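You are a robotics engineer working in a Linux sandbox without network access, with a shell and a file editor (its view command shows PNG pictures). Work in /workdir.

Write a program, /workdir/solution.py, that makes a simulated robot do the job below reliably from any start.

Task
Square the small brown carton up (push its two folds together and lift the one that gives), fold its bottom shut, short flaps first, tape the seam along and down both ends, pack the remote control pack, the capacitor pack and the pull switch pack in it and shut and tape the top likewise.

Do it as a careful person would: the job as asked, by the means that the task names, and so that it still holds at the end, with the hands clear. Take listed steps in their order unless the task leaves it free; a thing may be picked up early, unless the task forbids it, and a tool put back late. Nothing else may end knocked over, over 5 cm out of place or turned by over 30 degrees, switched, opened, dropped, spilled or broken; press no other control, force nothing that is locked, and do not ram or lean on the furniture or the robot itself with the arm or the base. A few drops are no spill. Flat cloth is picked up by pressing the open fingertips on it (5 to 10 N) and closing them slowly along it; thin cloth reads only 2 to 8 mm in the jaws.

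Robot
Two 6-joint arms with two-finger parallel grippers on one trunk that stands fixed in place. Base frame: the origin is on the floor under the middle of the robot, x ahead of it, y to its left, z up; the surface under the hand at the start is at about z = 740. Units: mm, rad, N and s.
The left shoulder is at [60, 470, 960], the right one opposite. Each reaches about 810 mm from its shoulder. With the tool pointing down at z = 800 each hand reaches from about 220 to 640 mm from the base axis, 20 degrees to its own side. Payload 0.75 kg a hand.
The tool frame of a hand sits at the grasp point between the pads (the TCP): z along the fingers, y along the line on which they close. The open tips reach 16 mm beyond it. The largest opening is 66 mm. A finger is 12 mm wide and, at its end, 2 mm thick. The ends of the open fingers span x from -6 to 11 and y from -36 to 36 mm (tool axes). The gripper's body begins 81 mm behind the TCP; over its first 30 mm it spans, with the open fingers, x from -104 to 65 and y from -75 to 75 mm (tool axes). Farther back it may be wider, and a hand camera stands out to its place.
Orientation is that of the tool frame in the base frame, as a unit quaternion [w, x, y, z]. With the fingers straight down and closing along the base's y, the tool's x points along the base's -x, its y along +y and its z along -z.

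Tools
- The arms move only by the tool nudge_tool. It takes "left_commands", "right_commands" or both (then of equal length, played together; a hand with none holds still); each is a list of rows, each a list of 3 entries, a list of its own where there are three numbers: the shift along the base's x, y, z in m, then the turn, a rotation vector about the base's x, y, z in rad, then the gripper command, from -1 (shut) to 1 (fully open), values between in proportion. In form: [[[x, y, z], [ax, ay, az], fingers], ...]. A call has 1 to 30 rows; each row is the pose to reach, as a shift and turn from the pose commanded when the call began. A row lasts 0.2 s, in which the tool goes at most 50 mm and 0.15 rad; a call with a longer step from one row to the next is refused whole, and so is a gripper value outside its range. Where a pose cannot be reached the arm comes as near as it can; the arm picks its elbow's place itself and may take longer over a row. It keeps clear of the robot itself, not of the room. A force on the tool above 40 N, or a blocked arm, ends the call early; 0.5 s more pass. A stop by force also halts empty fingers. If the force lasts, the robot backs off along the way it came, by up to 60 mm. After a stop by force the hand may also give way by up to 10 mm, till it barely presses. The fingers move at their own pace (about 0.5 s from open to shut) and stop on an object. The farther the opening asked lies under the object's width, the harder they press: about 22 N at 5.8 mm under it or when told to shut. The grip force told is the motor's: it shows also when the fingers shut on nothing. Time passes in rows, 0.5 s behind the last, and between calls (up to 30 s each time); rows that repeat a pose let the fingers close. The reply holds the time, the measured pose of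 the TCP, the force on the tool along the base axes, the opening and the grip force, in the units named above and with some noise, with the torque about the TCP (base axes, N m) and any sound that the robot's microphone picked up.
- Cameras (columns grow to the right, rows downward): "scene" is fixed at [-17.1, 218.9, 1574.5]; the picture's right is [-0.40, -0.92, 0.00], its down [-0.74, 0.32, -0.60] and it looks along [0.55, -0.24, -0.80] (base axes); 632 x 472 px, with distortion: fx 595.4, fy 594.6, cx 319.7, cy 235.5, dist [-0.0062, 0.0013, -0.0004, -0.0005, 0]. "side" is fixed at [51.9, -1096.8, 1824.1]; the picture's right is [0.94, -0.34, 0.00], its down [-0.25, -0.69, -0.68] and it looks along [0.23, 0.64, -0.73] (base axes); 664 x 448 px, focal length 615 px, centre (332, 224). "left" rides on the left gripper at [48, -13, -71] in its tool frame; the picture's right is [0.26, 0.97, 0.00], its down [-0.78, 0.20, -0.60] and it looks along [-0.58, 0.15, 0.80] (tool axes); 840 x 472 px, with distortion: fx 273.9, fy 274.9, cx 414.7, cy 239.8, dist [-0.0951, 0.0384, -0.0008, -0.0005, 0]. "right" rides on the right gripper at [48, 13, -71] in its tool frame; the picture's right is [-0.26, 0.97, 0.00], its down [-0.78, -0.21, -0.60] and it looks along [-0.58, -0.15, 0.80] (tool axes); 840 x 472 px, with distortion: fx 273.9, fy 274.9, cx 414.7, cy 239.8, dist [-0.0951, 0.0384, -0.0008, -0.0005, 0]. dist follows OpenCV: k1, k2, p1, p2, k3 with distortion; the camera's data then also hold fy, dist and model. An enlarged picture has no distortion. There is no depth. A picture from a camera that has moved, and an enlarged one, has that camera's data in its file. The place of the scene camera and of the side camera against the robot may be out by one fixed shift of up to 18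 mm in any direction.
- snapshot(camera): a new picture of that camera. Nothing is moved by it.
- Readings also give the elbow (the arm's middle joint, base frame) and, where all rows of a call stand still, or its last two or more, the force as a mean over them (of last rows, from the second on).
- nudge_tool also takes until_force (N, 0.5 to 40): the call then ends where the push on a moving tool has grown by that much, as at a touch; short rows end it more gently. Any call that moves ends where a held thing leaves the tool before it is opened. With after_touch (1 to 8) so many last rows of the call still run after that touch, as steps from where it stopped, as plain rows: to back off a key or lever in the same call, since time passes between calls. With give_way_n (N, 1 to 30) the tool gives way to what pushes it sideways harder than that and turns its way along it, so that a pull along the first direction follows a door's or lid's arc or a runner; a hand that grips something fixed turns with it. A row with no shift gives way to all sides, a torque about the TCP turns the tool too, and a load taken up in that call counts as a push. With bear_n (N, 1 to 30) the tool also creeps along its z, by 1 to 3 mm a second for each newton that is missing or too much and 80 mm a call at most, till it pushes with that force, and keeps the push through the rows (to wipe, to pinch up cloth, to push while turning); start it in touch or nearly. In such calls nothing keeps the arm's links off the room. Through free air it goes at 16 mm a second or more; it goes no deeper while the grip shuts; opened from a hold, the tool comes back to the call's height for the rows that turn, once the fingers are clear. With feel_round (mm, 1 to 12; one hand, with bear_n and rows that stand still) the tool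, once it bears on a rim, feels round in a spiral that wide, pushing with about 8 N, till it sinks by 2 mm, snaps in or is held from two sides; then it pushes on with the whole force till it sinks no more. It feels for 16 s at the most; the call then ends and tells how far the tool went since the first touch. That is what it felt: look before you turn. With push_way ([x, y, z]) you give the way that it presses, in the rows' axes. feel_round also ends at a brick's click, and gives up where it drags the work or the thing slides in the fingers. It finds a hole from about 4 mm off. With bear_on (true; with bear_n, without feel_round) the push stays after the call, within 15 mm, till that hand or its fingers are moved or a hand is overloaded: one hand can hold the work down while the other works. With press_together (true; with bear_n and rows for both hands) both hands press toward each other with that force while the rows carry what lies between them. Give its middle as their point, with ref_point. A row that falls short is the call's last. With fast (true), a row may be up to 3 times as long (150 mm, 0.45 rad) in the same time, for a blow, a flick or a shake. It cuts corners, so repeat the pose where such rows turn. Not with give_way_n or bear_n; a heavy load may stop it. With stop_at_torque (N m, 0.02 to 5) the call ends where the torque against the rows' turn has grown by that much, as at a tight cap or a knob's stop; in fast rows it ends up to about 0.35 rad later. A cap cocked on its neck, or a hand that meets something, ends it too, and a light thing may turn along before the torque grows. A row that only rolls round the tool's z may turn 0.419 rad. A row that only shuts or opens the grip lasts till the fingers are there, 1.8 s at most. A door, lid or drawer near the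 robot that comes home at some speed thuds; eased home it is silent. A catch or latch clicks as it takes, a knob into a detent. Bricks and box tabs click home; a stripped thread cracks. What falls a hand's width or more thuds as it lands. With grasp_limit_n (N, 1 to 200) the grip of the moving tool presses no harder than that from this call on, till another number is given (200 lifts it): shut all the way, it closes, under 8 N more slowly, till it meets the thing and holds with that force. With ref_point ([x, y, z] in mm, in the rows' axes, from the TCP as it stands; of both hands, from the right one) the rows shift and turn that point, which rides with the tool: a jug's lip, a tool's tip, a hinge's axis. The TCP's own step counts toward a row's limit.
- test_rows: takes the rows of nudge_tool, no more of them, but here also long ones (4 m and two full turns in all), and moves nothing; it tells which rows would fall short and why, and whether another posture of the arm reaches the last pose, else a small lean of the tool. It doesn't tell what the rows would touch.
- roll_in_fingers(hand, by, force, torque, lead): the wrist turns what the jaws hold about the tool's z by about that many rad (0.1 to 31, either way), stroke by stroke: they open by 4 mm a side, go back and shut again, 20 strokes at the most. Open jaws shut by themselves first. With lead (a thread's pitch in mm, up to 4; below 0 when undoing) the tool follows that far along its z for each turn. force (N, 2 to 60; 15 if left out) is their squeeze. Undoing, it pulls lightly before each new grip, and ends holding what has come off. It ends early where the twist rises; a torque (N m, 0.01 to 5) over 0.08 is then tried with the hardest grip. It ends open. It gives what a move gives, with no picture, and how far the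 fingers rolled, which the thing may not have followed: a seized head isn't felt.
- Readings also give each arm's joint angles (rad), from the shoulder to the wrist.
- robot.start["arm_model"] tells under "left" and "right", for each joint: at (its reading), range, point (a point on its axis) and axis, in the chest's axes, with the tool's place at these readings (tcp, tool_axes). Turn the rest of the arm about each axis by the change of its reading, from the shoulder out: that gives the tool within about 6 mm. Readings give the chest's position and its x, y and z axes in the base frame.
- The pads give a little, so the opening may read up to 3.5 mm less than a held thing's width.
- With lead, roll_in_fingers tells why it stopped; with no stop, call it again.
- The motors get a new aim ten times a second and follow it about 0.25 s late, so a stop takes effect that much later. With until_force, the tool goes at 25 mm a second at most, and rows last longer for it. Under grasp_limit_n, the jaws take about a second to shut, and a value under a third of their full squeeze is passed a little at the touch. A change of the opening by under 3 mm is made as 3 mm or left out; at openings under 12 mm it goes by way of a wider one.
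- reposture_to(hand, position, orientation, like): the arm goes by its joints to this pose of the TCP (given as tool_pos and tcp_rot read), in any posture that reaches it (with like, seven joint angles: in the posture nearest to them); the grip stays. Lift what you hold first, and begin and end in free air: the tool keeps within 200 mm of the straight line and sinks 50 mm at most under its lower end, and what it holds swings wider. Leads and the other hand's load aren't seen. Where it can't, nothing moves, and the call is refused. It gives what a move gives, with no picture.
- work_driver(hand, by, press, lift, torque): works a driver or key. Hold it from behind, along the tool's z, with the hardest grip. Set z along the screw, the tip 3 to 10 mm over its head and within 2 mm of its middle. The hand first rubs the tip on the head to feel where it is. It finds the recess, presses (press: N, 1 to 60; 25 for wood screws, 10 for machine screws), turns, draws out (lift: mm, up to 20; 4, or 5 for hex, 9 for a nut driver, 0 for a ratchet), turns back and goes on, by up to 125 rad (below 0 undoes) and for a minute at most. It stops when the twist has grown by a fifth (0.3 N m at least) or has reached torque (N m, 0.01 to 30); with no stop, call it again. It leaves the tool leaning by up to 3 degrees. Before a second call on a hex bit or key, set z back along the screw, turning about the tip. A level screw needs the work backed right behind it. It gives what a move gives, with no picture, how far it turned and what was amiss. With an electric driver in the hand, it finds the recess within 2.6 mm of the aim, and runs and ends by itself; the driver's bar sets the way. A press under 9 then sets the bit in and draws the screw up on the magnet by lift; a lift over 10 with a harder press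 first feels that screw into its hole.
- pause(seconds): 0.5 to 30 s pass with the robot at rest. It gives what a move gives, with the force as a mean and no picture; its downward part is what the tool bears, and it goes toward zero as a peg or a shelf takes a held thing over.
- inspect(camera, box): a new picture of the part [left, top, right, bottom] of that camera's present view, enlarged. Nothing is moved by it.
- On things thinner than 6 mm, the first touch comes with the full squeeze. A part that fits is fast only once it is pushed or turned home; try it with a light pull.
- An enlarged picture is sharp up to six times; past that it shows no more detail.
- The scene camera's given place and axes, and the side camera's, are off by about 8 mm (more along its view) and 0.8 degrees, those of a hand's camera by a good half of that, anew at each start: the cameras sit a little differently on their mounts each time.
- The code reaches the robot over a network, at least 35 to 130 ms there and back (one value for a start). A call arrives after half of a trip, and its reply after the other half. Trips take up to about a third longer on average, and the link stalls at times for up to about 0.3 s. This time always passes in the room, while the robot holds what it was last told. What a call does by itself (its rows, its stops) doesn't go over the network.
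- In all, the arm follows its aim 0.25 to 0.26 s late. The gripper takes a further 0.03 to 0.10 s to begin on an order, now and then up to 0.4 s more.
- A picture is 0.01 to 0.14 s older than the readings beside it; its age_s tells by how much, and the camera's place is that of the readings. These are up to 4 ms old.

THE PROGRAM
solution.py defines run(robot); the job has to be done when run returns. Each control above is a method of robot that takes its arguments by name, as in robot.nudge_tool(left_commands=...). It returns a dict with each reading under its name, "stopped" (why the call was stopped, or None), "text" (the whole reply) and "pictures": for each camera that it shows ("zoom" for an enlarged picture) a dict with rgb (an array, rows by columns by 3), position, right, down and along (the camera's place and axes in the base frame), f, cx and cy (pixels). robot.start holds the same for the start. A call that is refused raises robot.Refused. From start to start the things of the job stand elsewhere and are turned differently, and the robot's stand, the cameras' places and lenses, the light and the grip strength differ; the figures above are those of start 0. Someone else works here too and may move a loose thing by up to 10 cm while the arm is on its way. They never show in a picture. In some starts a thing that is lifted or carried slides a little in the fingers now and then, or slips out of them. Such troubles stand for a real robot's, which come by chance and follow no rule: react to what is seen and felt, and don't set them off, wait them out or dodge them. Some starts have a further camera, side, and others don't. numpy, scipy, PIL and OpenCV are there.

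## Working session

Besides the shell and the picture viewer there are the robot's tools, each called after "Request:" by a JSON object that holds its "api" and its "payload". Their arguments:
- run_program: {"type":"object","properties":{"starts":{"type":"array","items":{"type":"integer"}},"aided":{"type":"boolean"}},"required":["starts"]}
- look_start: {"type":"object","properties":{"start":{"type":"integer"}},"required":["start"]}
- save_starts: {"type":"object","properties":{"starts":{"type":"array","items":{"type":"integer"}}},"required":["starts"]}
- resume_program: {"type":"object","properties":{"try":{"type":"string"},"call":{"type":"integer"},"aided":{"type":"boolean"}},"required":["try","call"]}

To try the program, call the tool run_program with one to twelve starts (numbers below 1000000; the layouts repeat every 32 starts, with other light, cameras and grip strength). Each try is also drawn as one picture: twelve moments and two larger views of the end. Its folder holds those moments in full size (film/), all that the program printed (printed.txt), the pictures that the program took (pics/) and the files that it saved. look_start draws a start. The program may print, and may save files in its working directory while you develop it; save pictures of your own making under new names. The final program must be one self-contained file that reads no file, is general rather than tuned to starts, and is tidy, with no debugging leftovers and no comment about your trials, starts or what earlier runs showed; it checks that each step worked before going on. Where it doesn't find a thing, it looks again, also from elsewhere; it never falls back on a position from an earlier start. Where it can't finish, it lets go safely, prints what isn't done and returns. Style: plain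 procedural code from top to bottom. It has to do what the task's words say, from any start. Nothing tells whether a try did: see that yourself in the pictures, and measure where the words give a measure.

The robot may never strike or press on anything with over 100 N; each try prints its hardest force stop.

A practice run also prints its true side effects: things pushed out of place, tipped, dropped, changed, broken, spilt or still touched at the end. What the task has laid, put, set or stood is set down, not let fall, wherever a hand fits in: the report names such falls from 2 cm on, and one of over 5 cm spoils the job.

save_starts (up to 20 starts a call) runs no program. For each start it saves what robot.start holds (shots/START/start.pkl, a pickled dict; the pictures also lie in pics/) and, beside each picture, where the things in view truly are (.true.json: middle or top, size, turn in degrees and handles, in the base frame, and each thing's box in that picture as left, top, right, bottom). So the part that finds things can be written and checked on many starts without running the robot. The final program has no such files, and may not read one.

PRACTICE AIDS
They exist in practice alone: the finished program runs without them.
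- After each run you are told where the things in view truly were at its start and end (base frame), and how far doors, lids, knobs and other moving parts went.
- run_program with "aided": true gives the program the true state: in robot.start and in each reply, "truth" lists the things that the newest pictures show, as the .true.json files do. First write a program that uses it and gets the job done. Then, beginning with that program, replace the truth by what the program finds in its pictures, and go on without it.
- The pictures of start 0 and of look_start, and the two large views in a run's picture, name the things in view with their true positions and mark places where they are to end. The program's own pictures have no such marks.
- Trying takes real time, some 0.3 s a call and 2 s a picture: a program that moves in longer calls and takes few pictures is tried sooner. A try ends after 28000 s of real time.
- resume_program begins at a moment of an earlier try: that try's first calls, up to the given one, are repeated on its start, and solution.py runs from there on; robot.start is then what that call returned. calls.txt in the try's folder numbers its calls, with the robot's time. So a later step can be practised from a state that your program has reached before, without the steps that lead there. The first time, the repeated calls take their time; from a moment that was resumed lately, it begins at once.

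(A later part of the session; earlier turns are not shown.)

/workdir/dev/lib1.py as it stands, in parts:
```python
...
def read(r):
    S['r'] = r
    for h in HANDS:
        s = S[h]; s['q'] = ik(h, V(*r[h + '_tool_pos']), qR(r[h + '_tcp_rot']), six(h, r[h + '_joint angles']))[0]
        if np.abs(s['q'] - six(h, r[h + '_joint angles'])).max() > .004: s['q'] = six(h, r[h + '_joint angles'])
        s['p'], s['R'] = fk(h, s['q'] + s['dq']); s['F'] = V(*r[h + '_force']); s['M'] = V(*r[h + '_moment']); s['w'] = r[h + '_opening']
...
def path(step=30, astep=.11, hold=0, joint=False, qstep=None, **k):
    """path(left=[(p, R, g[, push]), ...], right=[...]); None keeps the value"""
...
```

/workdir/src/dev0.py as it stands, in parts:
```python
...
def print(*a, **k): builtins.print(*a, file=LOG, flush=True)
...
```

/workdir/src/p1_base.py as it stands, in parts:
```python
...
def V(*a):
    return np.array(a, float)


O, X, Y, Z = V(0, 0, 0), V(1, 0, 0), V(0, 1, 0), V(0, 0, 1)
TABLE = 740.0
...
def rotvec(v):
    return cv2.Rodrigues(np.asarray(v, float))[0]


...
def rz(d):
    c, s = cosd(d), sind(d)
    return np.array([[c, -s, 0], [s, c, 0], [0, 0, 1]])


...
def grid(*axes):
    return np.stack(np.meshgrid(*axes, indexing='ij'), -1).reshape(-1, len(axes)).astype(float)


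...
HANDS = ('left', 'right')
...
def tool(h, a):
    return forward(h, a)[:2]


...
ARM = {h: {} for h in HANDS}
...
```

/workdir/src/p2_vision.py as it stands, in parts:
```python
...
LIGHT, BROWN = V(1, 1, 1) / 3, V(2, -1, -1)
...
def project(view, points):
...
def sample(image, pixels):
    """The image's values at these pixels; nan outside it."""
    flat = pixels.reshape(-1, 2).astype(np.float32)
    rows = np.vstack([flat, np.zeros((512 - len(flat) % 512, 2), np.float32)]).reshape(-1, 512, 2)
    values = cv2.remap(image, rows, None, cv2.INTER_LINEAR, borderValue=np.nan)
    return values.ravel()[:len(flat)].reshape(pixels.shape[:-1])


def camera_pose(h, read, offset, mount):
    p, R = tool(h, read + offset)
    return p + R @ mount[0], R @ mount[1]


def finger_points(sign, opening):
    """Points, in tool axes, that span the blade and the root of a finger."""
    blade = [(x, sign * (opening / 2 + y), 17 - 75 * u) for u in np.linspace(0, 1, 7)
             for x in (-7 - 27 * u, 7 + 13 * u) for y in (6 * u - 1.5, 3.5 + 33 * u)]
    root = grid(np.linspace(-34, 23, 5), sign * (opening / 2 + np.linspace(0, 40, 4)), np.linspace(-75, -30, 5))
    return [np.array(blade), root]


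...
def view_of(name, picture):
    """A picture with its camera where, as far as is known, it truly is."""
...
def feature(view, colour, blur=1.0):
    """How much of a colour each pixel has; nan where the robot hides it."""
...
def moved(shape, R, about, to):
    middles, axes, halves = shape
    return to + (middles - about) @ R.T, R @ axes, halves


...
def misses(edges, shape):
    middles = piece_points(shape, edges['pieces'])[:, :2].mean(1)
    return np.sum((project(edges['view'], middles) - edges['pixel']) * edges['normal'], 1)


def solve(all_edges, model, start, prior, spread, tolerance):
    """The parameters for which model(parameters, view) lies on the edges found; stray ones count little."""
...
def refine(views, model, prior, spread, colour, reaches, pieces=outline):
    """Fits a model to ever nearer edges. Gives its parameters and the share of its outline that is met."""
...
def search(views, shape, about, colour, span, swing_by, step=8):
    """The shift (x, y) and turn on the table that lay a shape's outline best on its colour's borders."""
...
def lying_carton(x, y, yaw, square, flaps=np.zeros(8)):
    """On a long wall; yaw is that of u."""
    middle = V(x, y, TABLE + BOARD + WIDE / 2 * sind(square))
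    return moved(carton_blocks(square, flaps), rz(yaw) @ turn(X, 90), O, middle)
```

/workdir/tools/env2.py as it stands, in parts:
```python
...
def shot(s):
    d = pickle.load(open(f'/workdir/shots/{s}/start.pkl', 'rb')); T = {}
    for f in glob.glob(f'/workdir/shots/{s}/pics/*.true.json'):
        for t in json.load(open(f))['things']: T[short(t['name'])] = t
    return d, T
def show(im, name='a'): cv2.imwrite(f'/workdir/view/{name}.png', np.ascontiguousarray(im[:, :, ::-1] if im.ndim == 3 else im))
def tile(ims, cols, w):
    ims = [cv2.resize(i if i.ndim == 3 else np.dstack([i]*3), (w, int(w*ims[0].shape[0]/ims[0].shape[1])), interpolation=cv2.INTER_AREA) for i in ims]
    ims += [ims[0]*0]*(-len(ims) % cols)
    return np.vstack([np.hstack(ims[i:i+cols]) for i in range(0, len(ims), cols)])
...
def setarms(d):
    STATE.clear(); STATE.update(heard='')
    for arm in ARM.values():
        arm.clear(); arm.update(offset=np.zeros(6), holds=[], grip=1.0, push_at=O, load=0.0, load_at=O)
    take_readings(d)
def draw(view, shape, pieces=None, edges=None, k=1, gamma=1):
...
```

```bash
cd /workdir
python3 - <<'E'
s=open('/workdir/src/p2_vision.py').read()
s=s.replace("""    blade = [(x, sign * (opening / 2 + y), 17 - 75 * u) for u in np.linspace(0, 1, 7)
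             for x in (-7 - 27 * u, 7 + 13 * u) for y in (6 * u - 1.5, 3.5 + 33 * u)]
    root = grid(np.linspace(-34, 23, 5), sign * (opening / 2 + np.linspace(0, 40, 4)), np.linspace(-75, -30, 5))
""","""    blade = [(x, sign * (opening / 2 + y), 17 - d) for d in np.linspace(0, 70, 8)
             for x in (-2 - .36 * d, 8.5 + .2 * d) for y in (.1 * d - 1, 3.5 + .42 * d)]
    root = grid(np.linspace(-30, 22, 5), sign * (opening / 2 + np.linspace(7, 36, 4)), np.linspace(-75, -36, 5))
""")
s+='''

# ---------------------------------------------------------------- calibration
# The cameras sit loosely and the joints read falsely by some degrees. The open fingers show where a
# hand camera sits; the flat carton, seen from several sides, shows the joints' offsets.

OFFSET_SPREAD = np.radians([1, .6, .7, 2.5, 1.2, 2.5])


def finger_outline(view, shape):
    """The straight outer, inner and end edges of the open fingers, as pieces in tool axes."""
    outer, inner = np.linspace(3, 35, 6)[:, None], np.linspace(4, 50, 7)[:, None]
    edges = ((V(8, 36.2, 16) + outer * V(.204, .42, -1), -X), (V(-1.6, 33, 16) + inner * V(-.36, .098, -1), Y),
             (np.array([(6.5, 33, 16.2), (0, 33, 16.2)]), Y - Z))
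    local = np.array([np.array([a, b, (a + b) / 2 + inward]) * (1, sign, 1)
                      for sign in (-1, 1) for points, inward in edges for a, b in zip(points, points[1:])])
    return np.zeros(len(local), int), local, np.ones(len(local), bool)


def shaken(shape, x, view):
    """A shape as it shows when the camera is off by a shift x[:3] and a turn x[3:6]."""
    return moved(shape, rotvec(np.radians(x[3:6])), view['position'], view['position'] + x[:3])


def fit_mount(h, views):
    """Finds where a hand's camera sits, from the dark fingers before the brightest of its pictures."""
    position, axes = ARM[h]['told_mount']
    rgb = np.max([view['rgb'] for view in views], 0).clip(70)
    view = dict(views[0], rgb=rgb, position=position, axes=axes, hidden=False, features={})
    hand = O[None], np.eye(3)[None], None
    start, end, inside = finger_outline(view, hand)[1].transpose(1, 0, 2)
    shifts, middle = grid(*[np.arange(-15, 15.1, 1.5)] * 3), (start + end) / 2
    inner, outer = (sample(feature(view, LIGHT, 2), project(view, middle + (inside - middle) * d + shifts[:, None]))
                    for d in (1.5, -1.5))
    prior = np.r_[shifts[np.nansum(np.tanh((outer - inner) / .5), 1).argmax()], O]
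    x, met, _ = refine([view], lambda x, view: shaken(hand, x, view), prior, V(5, 5, 5, .2, .2, .2), -LIGHT,
                       (6, 3, 1.5), finger_outline)
    if met < .6:
        raise RuntimeError('the %s camera does not show its fingers' % h)
    middles, turned, _ = shaken(hand, x, view)
    ARM[h]['mount'] = (position - middles[0]) @ turned[0], turned[0].T @ axes


def flat_carton(x):
    return lying_carton(*x[:3], 2)


def sight_flat_carton(view, guess):
    """The flat carton's edges in a view whose camera may be off by some degrees; None if they are not clear."""
    shape = flat_carton(guess + search([view], flat_carton(guess), V(*guess[:2], TABLE), BROWN, 56, 10))
    _, met, edges = refine([view], lambda x, view: shaken(shape, x, view), np.zeros(6), V(15, 15, 10, 2.5, 2.5, 2.5),
                           BROWN, (12, 8, 4, 2))
    return edges[0] if met > .5 and len(edges[0]['pixel']) > 18 else None


def fit_offsets(sightings, guess):
    """Sets both arms' joint offsets so that all sightings agree; gives the carton's place and the mean miss."""
    def model(x, view):
        h = view['name']
        position, axes = camera_pose(h, view['read'], x[3:].reshape(2, 6)[HANDS.index(h)], ARM[h]['mount'])
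        return moved(flat, view['axes'] @ axes.T @ rz(x[2]), (V(0, 0, TABLE) + (position - V(*x[:2], TABLE)) @ rz(x[2])),
                     view['position'])
    flat = flat_carton(O)
    x = prior = np.r_[guess, np.zeros(12)]
    for tolerance in (30, 6):
        x = solve(sightings, model, x, prior, np.r_[50, 50, 10, OFFSET_SPREAD, OFFSET_SPREAD], tolerance)
    for h, offset in zip(HANDS, x[3:].reshape(2, 6)):
        ARM[h]['offset'] = offset
    return x[:3], [np.abs(misses(edges, model(x, edges['view']))).mean() for edges in sightings]
'''
open('/workdir/src/p2_vision.py','w').write(s)
E
cat >> tools/env2.py <<'E'
def runpics(run):
    P = pickle.load(open(f'/workdir/runs/{run}/pics.pkl', 'rb')); F = [f for f in sorted(glob.glob(f'/workdir/runs/{run}/pics/*.png'), key=lambda f: int(os.path.basename(f).split('_')[0])) if not os.path.basename(f).startswith('000_')]
    for p, f in zip(P, F): p['file'] = f
    return P
def loadview(p, keep=()):
    for h in HANDS:
        k = {a: ARM[h][a] for a in keep if a in ARM[h]}; ARM[h].update(p['arms'][h]); ARM[h].update(k)
        ARM[h]['p'], ARM[h]['R'] = tool(h, ARM[h]['read'] + ARM[h]['offset'])
    return view_of(p['cam'], dict(p['meta'], rgb=cv2.imread(p['file'])[:, :, ::-1].copy()))
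def flat_truth(T):
    a, b = V(*T['c left wall']['centre']), V(*T['c right wall']['centre']); ax = V(*T['c front top']['axis']) if 'c front top' in T else V(*T['c left top']['axis'])*-1
    return V(*((a+b)/2)[:2], np.degrees(np.arctan2(*(b-a)[1::-1])))
E
cat > /tmp/a.py <<'E'
exec(open('tools/env2.py').read())
import time
for s in (24,17,3):
    d,T=shot(s); setarms(d); tr=flat_truth(T)
    for h in HANDS: fit_mount(h,[view_of(h,d['pictures'][h])]); print(h,ARM[h]['mount'][0]-ARM[h]['told_mount'][0])
    P=runpics(f'065_start{s}'); S=[]; ims=[]; t0=time.time()
    for p in P[2:]:
        v=loadview(p,('mount','told_mount','offset')); e=sight_flat_carton(v,tr+V(8,-8,3))
        print(None if e is None else (len(e['pixel']),int(e['in_sight'])),end=' ')
        if e: S.append(e); v['features'].clear()
        ims.append(draw(v,flat_carton(tr),None,e)[:300])
    print('t',time.time()-t0); t0=time.time()
    x,m=fit_offsets(S,tr+V(8,-8,3)); print(x,tr,np.array(m),time.time()-t0)
    for h in HANDS: print(np.degrees(ARM[h]['offset']))
    if s==17: show(tile(ims,3,600))
E
time python3 /tmp/a.py
```

```text
left [-3.14 -1.22 -1.48]
right [-0.56  0.83  1.68]
(57, 57) (45, 45) (40, 45) (58, 61) (46, 46) (44, 44) (29, 32) None (36, 39) (55, 62) (50, 50) (61, 63) (54, 61) (58, 58) (65, 65) (51, 56) None (50, 53) t 1.4702727794647217
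[378.67  41.06 -91.12] [378.  40. -90.] [0.99 1.34 0.63 1.04 0.84 0.84 0.87 0.83 1.17 0.84 0.85 0.65 0.95 0.83 0.94 0.96] 0.23455595970153809
[ 0.87 -0.3   0.44 -1.58 -0.12 -0.93]
[-0.91 -0.33  0.45  2.23 -0.85 -0.25]
left [ 3.11 -1.91  6.45]
right [-2.16  3.81 -0.  ]
(33, 51) (53, 56) (42, 48) (50, 62) (59, 69) (51, 56) (48, 52) (34, 37) (37, 40) (44, 51) (50, 57) (60, 64) (53, 55) (46, 57) (52, 60) (38, 47) (27, 39) None t 1.3148193359375
[ 380.16   55.   -108.72] [ 379.5    53.5  -109.92] [4.26 0.95 0.7  1.24 0.73 0.77 0.95 1.   1.   0.91 0.94 0.69 0.74 0.75 1.11 0.99 1.81] 0.21520638465881348
[-0.49  0.09 -0.1   2.78  0.37 -2.44]
[ 0.96  0.26  0.31 -1.94 -1.94 -1.03]
left [-1.63 -2.17  6.94]
right [-2.58 -1.77  4.27]
(59, 61) (51, 52) (54, 57) (63, 66) (54, 54) (50, 51) (51, 53) (31, 40) (50, 52) (56, 57) (44, 47) (29, 53) (56, 59) (40, 45) (43, 43) (56, 61) (28, 36) (39, 51) t 1.3732411861419678
[386.2  -18.54 -93.78] [387.5 -19.  -93.9] [0.59 1.06 0.64 0.9  0.71 0.7  0.55 0.82 0.47 0.9  2.53 0.83 1.8  1.88 1.01 0.7  2.55 9.02] 0.26470494270324707
[ 0.22 -0.25  0.49 -0.58  0.02  0.79]
[-1.86 -0.24  0.26  4.26  1.86 -5.91]
real	0m5.513s
user	0m6.291s
sys	0m0.184s
```

```bash
cd /workdir; cat > /tmp/a.py <<'E'
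exec(open('tools/env2.py').read())
import time
for s in (24,17,3):
    d,T=shot(s); setarms(d); tr=flat_truth(T); x=tr+V(8,-8,3)
    for h in HANDS: fit_mount(h,[view_of(h,d['pictures'][h])])
    P=runpics(f'065_start{s}')
    for it in range(2):
        S=[]
        for p in P[2:]:
            v=loadview(p,('mount','told_mount','offset')); e=sight_flat_carton(v,x)
            if e: S.append(e); v['features'].clear()
        x,m=fit_offsets(S,x); print(x,tr,np.array(m))
        for h in HANDS: print(np.degrees(ARM[h]['offset']))
    if s==17:
        ims=[]
        for k in (2,3,5,6,11,15):
            v=loadview(P[k],('mount','told_mount','offset')); e=sight_flat_carton(v,x)
            ims.append(draw(v,flat_carton(x),None,e,2)[:520,380:1300])
        show(tile(ims,2,920))
E
time python3 /tmp/a.py
```

```text
[378.67  41.06 -91.12] [378.  40. -90.] [0.99 1.34 0.63 1.04 0.84 0.84 0.87 0.83 1.17 0.84 0.85 0.65 0.95 0.83 0.94 0.96]
[ 0.87 -0.3   0.44 -1.58 -0.12 -0.93]
[-0.91 -0.33  0.45  2.23 -0.85 -0.25]
[379.16  40.65 -91.02] [378.  40. -90.] [1.32 1.69 0.76 0.98 1.04 0.89 0.85 2.19 0.94 1.08 0.86 0.81 0.62 0.86 0.8  0.66 0.97 0.88]
[ 0.94 -0.19  0.41 -1.6  -0.13 -0.94]
[-0.95 -0.34  0.48  2.22 -0.84 -0.36]
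[ 380.16   55.   -108.72] [ 379.5    53.5  -109.92] [4.26 0.95 0.7  1.24 0.73 0.77 0.95 1.   1.   0.91 0.94 0.69 0.74 0.75 1.11 0.99 1.81]
[-0.49  0.09 -0.1   2.78  0.37 -2.44]
[ 0.96  0.26  0.31 -1.94 -1.94 -1.03]
[ 379.94   55.32 -108.9 ] [ 379.5    53.5  -109.92] [3.62 0.92 0.64 1.2  0.69 0.73 0.89 1.26 0.99 0.79 0.82 0.76 0.98 0.69 1.54 0.74]
[-0.51  0.06 -0.1   2.77  0.4  -2.44]
[ 1.01  0.29  0.25 -1.96 -1.91 -0.87]
[386.2  -18.54 -93.78] [387.5 -19.  -93.9] [0.59 1.06 0.64 0.9  0.71 0.7  0.55 0.82 0.47 0.9  2.53 0.83 1.8  1.88 1.01 0.7  2.55 9.02]
[ 0.22 -0.25  0.49 -0.58  0.02  0.79]
[-1.86 -0.24  0.26  4.26  1.86 -5.91]
[387.78 -18.36 -93.71] [387.5 -19.  -93.9] [0.57 1.11 0.53 1.1  0.62 0.66 1.25 0.91 0.88 1.24 2.73 1.23 1.75 1.84 0.82 0.75 1.8  0.95]
[ 0.38 -0.16  0.39 -0.57  0.02  0.81]
[-1.91 -0.35  0.25  4.2   1.87 -5.88]
real	0m12.279s
user	0m14.042s
sys	0m0.279s
```

View /workdir/view/a.png

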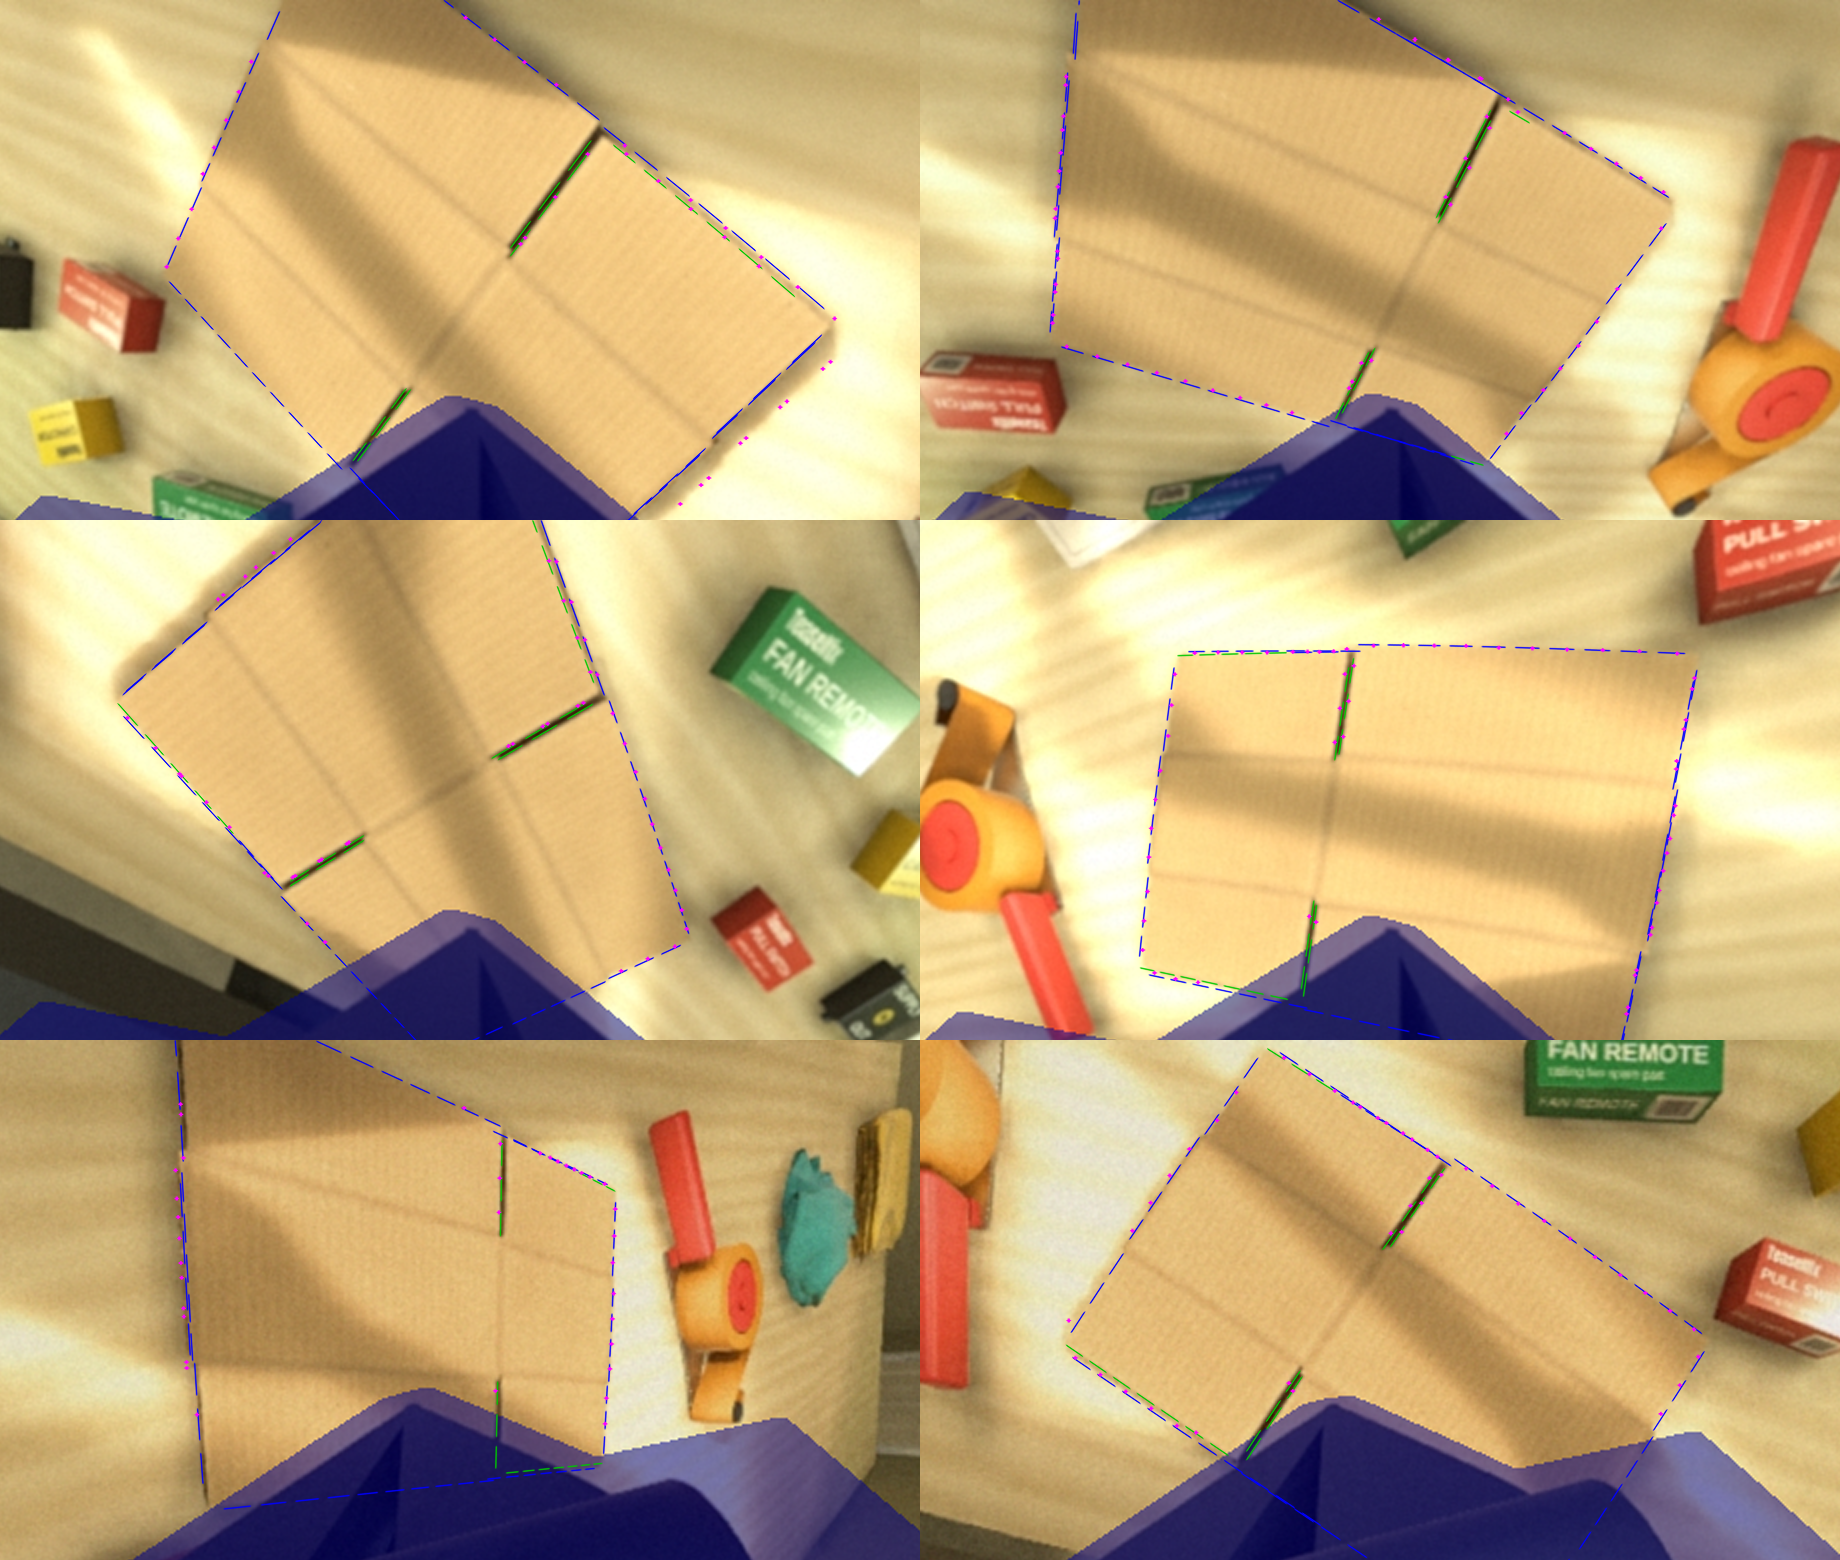

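```bash
cd /workdir
for f in e9 e11 turn e33; do echo "#### $f"; cat dev/$f.py; done
```

```text
#### e9
def run(robot):
    init(robot, 24); T = S['T']; TL = 24
    c = V(*T['c']['centre']); u = rz(T['c']['yaw']) @ X; c[2] = 740
    A = c - u*110; C = c + u*260
    def L(P, t, F):
        R = tilt(u, t); return (P + Z*11*sind(t) - R @ FRONT, R, -1, F)
    def Rr(P, F, t=11):
        R = tilt(-u, t); return (P - R @ FRONT, R, -1, F)
    path(left=[L(A-u*10+Z*60,TL,O)], right=[Rr(C+u*10+Z*60,O)], joint=True)
    path(left=[L(A-u*7+Z*10,TL,O), L(A-u*7-Z*1,TL,O), L(A-u*7-Z*1,TL,-Z*7)], right=[Rr(C+u*10+Z*12,O), Rr(C+u*10+Z*4,O), Rr(C+u*10+Z*4,O)], step=8); trim('right'); st('down')
    A = A - u*7; C = C - u*7; A[2] = corner('left')[2] - 11*sind(TL); print(A)
    path(right=[Rr(C+Z*3-u*6,-u*4)], step=5); st()
    path(left=[L(A-Z*1,TL,u*f-Z*7) for f in (0,8,16,21)], right=[Rr(C+Z*3-u*2,-u*f) for f in (8,14,20,24)], step=4, hold=1); st(); tr()
    def pose(th, rho, F, t):
        B = C - u*150*(cosd(min(th-rho, 85)) + np.interp(th,[0,32,85],[0,.152,0]) if th>32 else 1); a = B - u*220*cosd(rho) + Z*220*sind(rho); cc = B + 150*(u*cosd(th-rho) + Z*sind(th-rho))
        d = unit(cc-a); dz = min(10, th/4)
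        return L(a + Z*np.interp(th,[20,45],[-1.5,3]) - u*3*sind(th-rho), t, u*F*(d@u) + Z*F*d[2]*(rho>0) - Z*np.interp(th,[6,32],[7,0])), Rr(cc - Z*dz + u*3*sind(th-rho), -d*F, np.interp(th,[10,60],[11,4]))
    def step(th, rho, F, t):
        l, r = pose(th, rho, F, t); path(left=[l], right=[r], step=10)
        D = np.linalg.norm(corner('left')-corner('right'))
        st((int(th), int(rho), round(D))); tr()
        if th > 15 and T['c right wall']['now'] < 4: raise SystemExit
    for th, F in ((6,23),(12,21),(20,17),(32,14),(45,11),(58,9),(72,8),(85,7)): step(th, 0, F, TL+max(0,th-48)*.73)
    look('scene', c+Z*60+u*120, 450); mark('a')
    for top in (20, 35, 50):
        for rho in np.arange(5, top+1, 15): step(85+rho, rho, 6, 51)
        if top == 50: look('scene', c+Z*60+u*120, 450)
        l, r = pose(85+top/2, top/2, 3, 51); l2, r2 = pose(85, 0, 0, 51); path(left=[l, l2], right=[r, r2], step=10); st('back'); tr()
        if top > 20:
            by('right', u*60, step=10); st('off'); tr()
            path(left=[l2], right=[r2], step=10)
    mark('b')
#### e11
def run(robot):
    init(robot, resume='/workdir/runs/025_start24/a.pkl'); T = S['T']; TL = 24
    u = -Y; C = V(378, 115, 740) + u*253
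    def L(P, t, F):
        R = tilt(u, t); return (P + Z*11*sind(t) - R @ FRONT, R, -1, F)
    def Rr(P, F, t=11):
        R = tilt(-u, t); return (P - R @ FRONT, R, -1, F)
    def pose(th, rho, F, t):
        B = C - u*150*cosd(85); a = B - u*220*cosd(rho) + Z*220*sind(rho); cc = B + 150*(u*cosd(th-rho) + Z*sind(th-rho))
        d = unit(cc-a); dz = 14
        return L(a + Z*3 - u*3*sind(th-rho), t, u*F*(d@u) + Z*F*d[2]*(rho>0)), Rr(cc - Z*dz + u*3*sind(th-rho), -d*F, np.interp(rho,[0,25,55],[4,12,30]))
    def step(*ps):
        l, r = zip(*[pose(*p) for p in ps]); path(left=list(l), right=list(r), step=12)
        D = np.linalg.norm(corner('left')-corner('right'))
        st((ps[-1][:2], round(D))); tr()
    step(*[(85+r, r, 6, 51+r*.1) for r in (10, 20, 30, 40)])
    for r in (50, 56, 61): step((85+r, r, 6, 51+r*.1))
    look('scene', C+Z*100-u*60, 450)
    step(*[(85+r, r, F, 51+r*.1) for r, F in ((50,5),(40,4),(30,3),(20,2),(10,1),(0,0))])
    path(left=[(S['left']['cp']-u*40+Z*10,)], right=[(S['right']['cp']+u*50,)], step=10); st('off'); tr()
    call('pause', seconds=5); tr()
    look('scene', C+Z*100-u*60, 450)
    mark('b')
#### turn
def body():
    T = S['T']; P = {n: V(*T[n]['centre']) for n in ('c', 'c back wall', 'c left wall', 'c right wall')}
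    t = unit(P['c left wall'] - P['c right wall']); t = t if t[1] > 0 else -t
    return (P['c left wall'] + P['c right wall'])/2, np.degrees(np.arctan2(t[1], t[0]))
def tell(tag=''):
    T = S['T']; c, psi = body(); t = az(psi); K = np.column_stack([t, np.cross(Z, t), Z])
    print('  ', tag, 'c', f1(c), 'psi %.0f tilt %.0f RW %.0f' % (psi, T['c']['tilt'], T['c right wall']['now']), 'dz', T['c left wall']['centre'][2] - T['c right wall']['centre'][2], *[f"{h[0]} {np.round((S[h]['p'] + S[h]['R'] @ V(0, 0, 16) - c) @ K)} F{np.round(S[h]['F'] @ K)}" for h in HANDS], [n for n in ('c left wall', 'c right wall') if n not in S['seen']])
def b3(*ps, tag='', **k):
    l, r = zip(*ps); path(left=list(l), right=list(r), **k)
    if not globals().get('DRY'): tell(tag)
def cage(xy, psi, z, d=0, F=0):
    t = az(psi); k = np.cross(Z, t); out = []
    for sg in (1, -1):
        b = sg*unit(t + k); R = tilt(-b, 20)
        out.append((V(*xy, z) + sg*(t*113.3 + k*78.3) - b*(27 - d) - R @ V(0, 0, 16), R, 1, -b*F))
    return out
def shove(xy, psi, xy1, psi1, top=920):
    for h, p in zip(HANDS, cage(xy, psi, top + 50, 15)): jump(h, *p)
    trim('left', 'right')
    b3(cage(xy, psi, top - 35, 15), cage(xy, psi, top - 35, 0), step=12, tag='caged')
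    b3(*[cage(xy + (xy1 - xy)*u, psi + (psi1 - psi)*u, top - 35) for u in np.linspace(0, 1, 7)], step=12, hold=1, tag='turned')
    b3(cage(xy1, psi1, top - 35, 15), cage(xy1, psi1, top + 50, 15), step=20, tag='off')
def grip(xy, psi, a, roll, po, pw, F=0, d=0, up=0, sw=6, lo=54):
    """a: 0 lying, 90 upside down, -90 upright; roll: big camera from straight up toward +x"""
    M = rz(psi - 90) @ ry(a); o, t, w = M.T; out = []
    zc = 740 + 78*abs(cosd(a)) + (127*sind(a) if a > 0 else -lo*sind(a)) + up
    u = rz(psi - 90) @ ry(roll) @ Z
    for sg in (1, -1):
        R = rv(np.cross(-sg*t, -Z)*np.radians(sw)) @ frame(-sg*t, np.cross(-sg*t, -u))
        out.append((V(*xy, zc) + t*sg*(113.3 + d) + o*po + w*pw - R @ V(0, 0, 16), R, .2, -t*sg*F))
    return out
def quarter(xy, psi, a0, a1, r0, po, pw, F=8, first=True, **kw):
    g = lambda a, *x, **k: grip(xy, psi, a, r0 + a - a0, po, pw, *x, **{**kw, **k})
    if first:
        for h, p in zip(HANDS, g(a0, 0, 30, 120)): jump(h, *p, flip=True)
    b3(g(a0, 0, 20), qstep=.15); trim('left', 'right')
    b3(g(a0), g(a0, F), step=6, hold=1, tag='clamp')
    b3(g(a0, F, 0, 12), step=6, tag='lift')
    for u0 in (0, .5): b3(*[g(a0 + (a1 - a0)*u, F, 0, 12) for u in np.linspace(u0, u0 + .5, 5)], step=15, qstep=.1, tag='roll')
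    b3(g(a1, F), g(a1), g(a1, 0, 20, 5), step=6, tag='down')
#### e33
def run(robot):
    init(robot, resume='/workdir/runs/052_start24/a.pkl'); T = S['T']; xy = V(365, 0)
    c, psi = body()
    shove(c[:2], psi, xy, 90); mark('a')
    c, psi = (V(*xy, 0), 90) if globals().get('DRY') else body()
    quarter(c[:2], psi, 90, 0, 90, 0, 20); mark('b')
    c, psi = (V(*xy, 0), 90) if globals().get('DRY') else body()
    quarter(c[:2], psi, 0, -90, 90, 30, 25, first=False); mark('c')
    look('side', V(340, 20, 820), 450)
```

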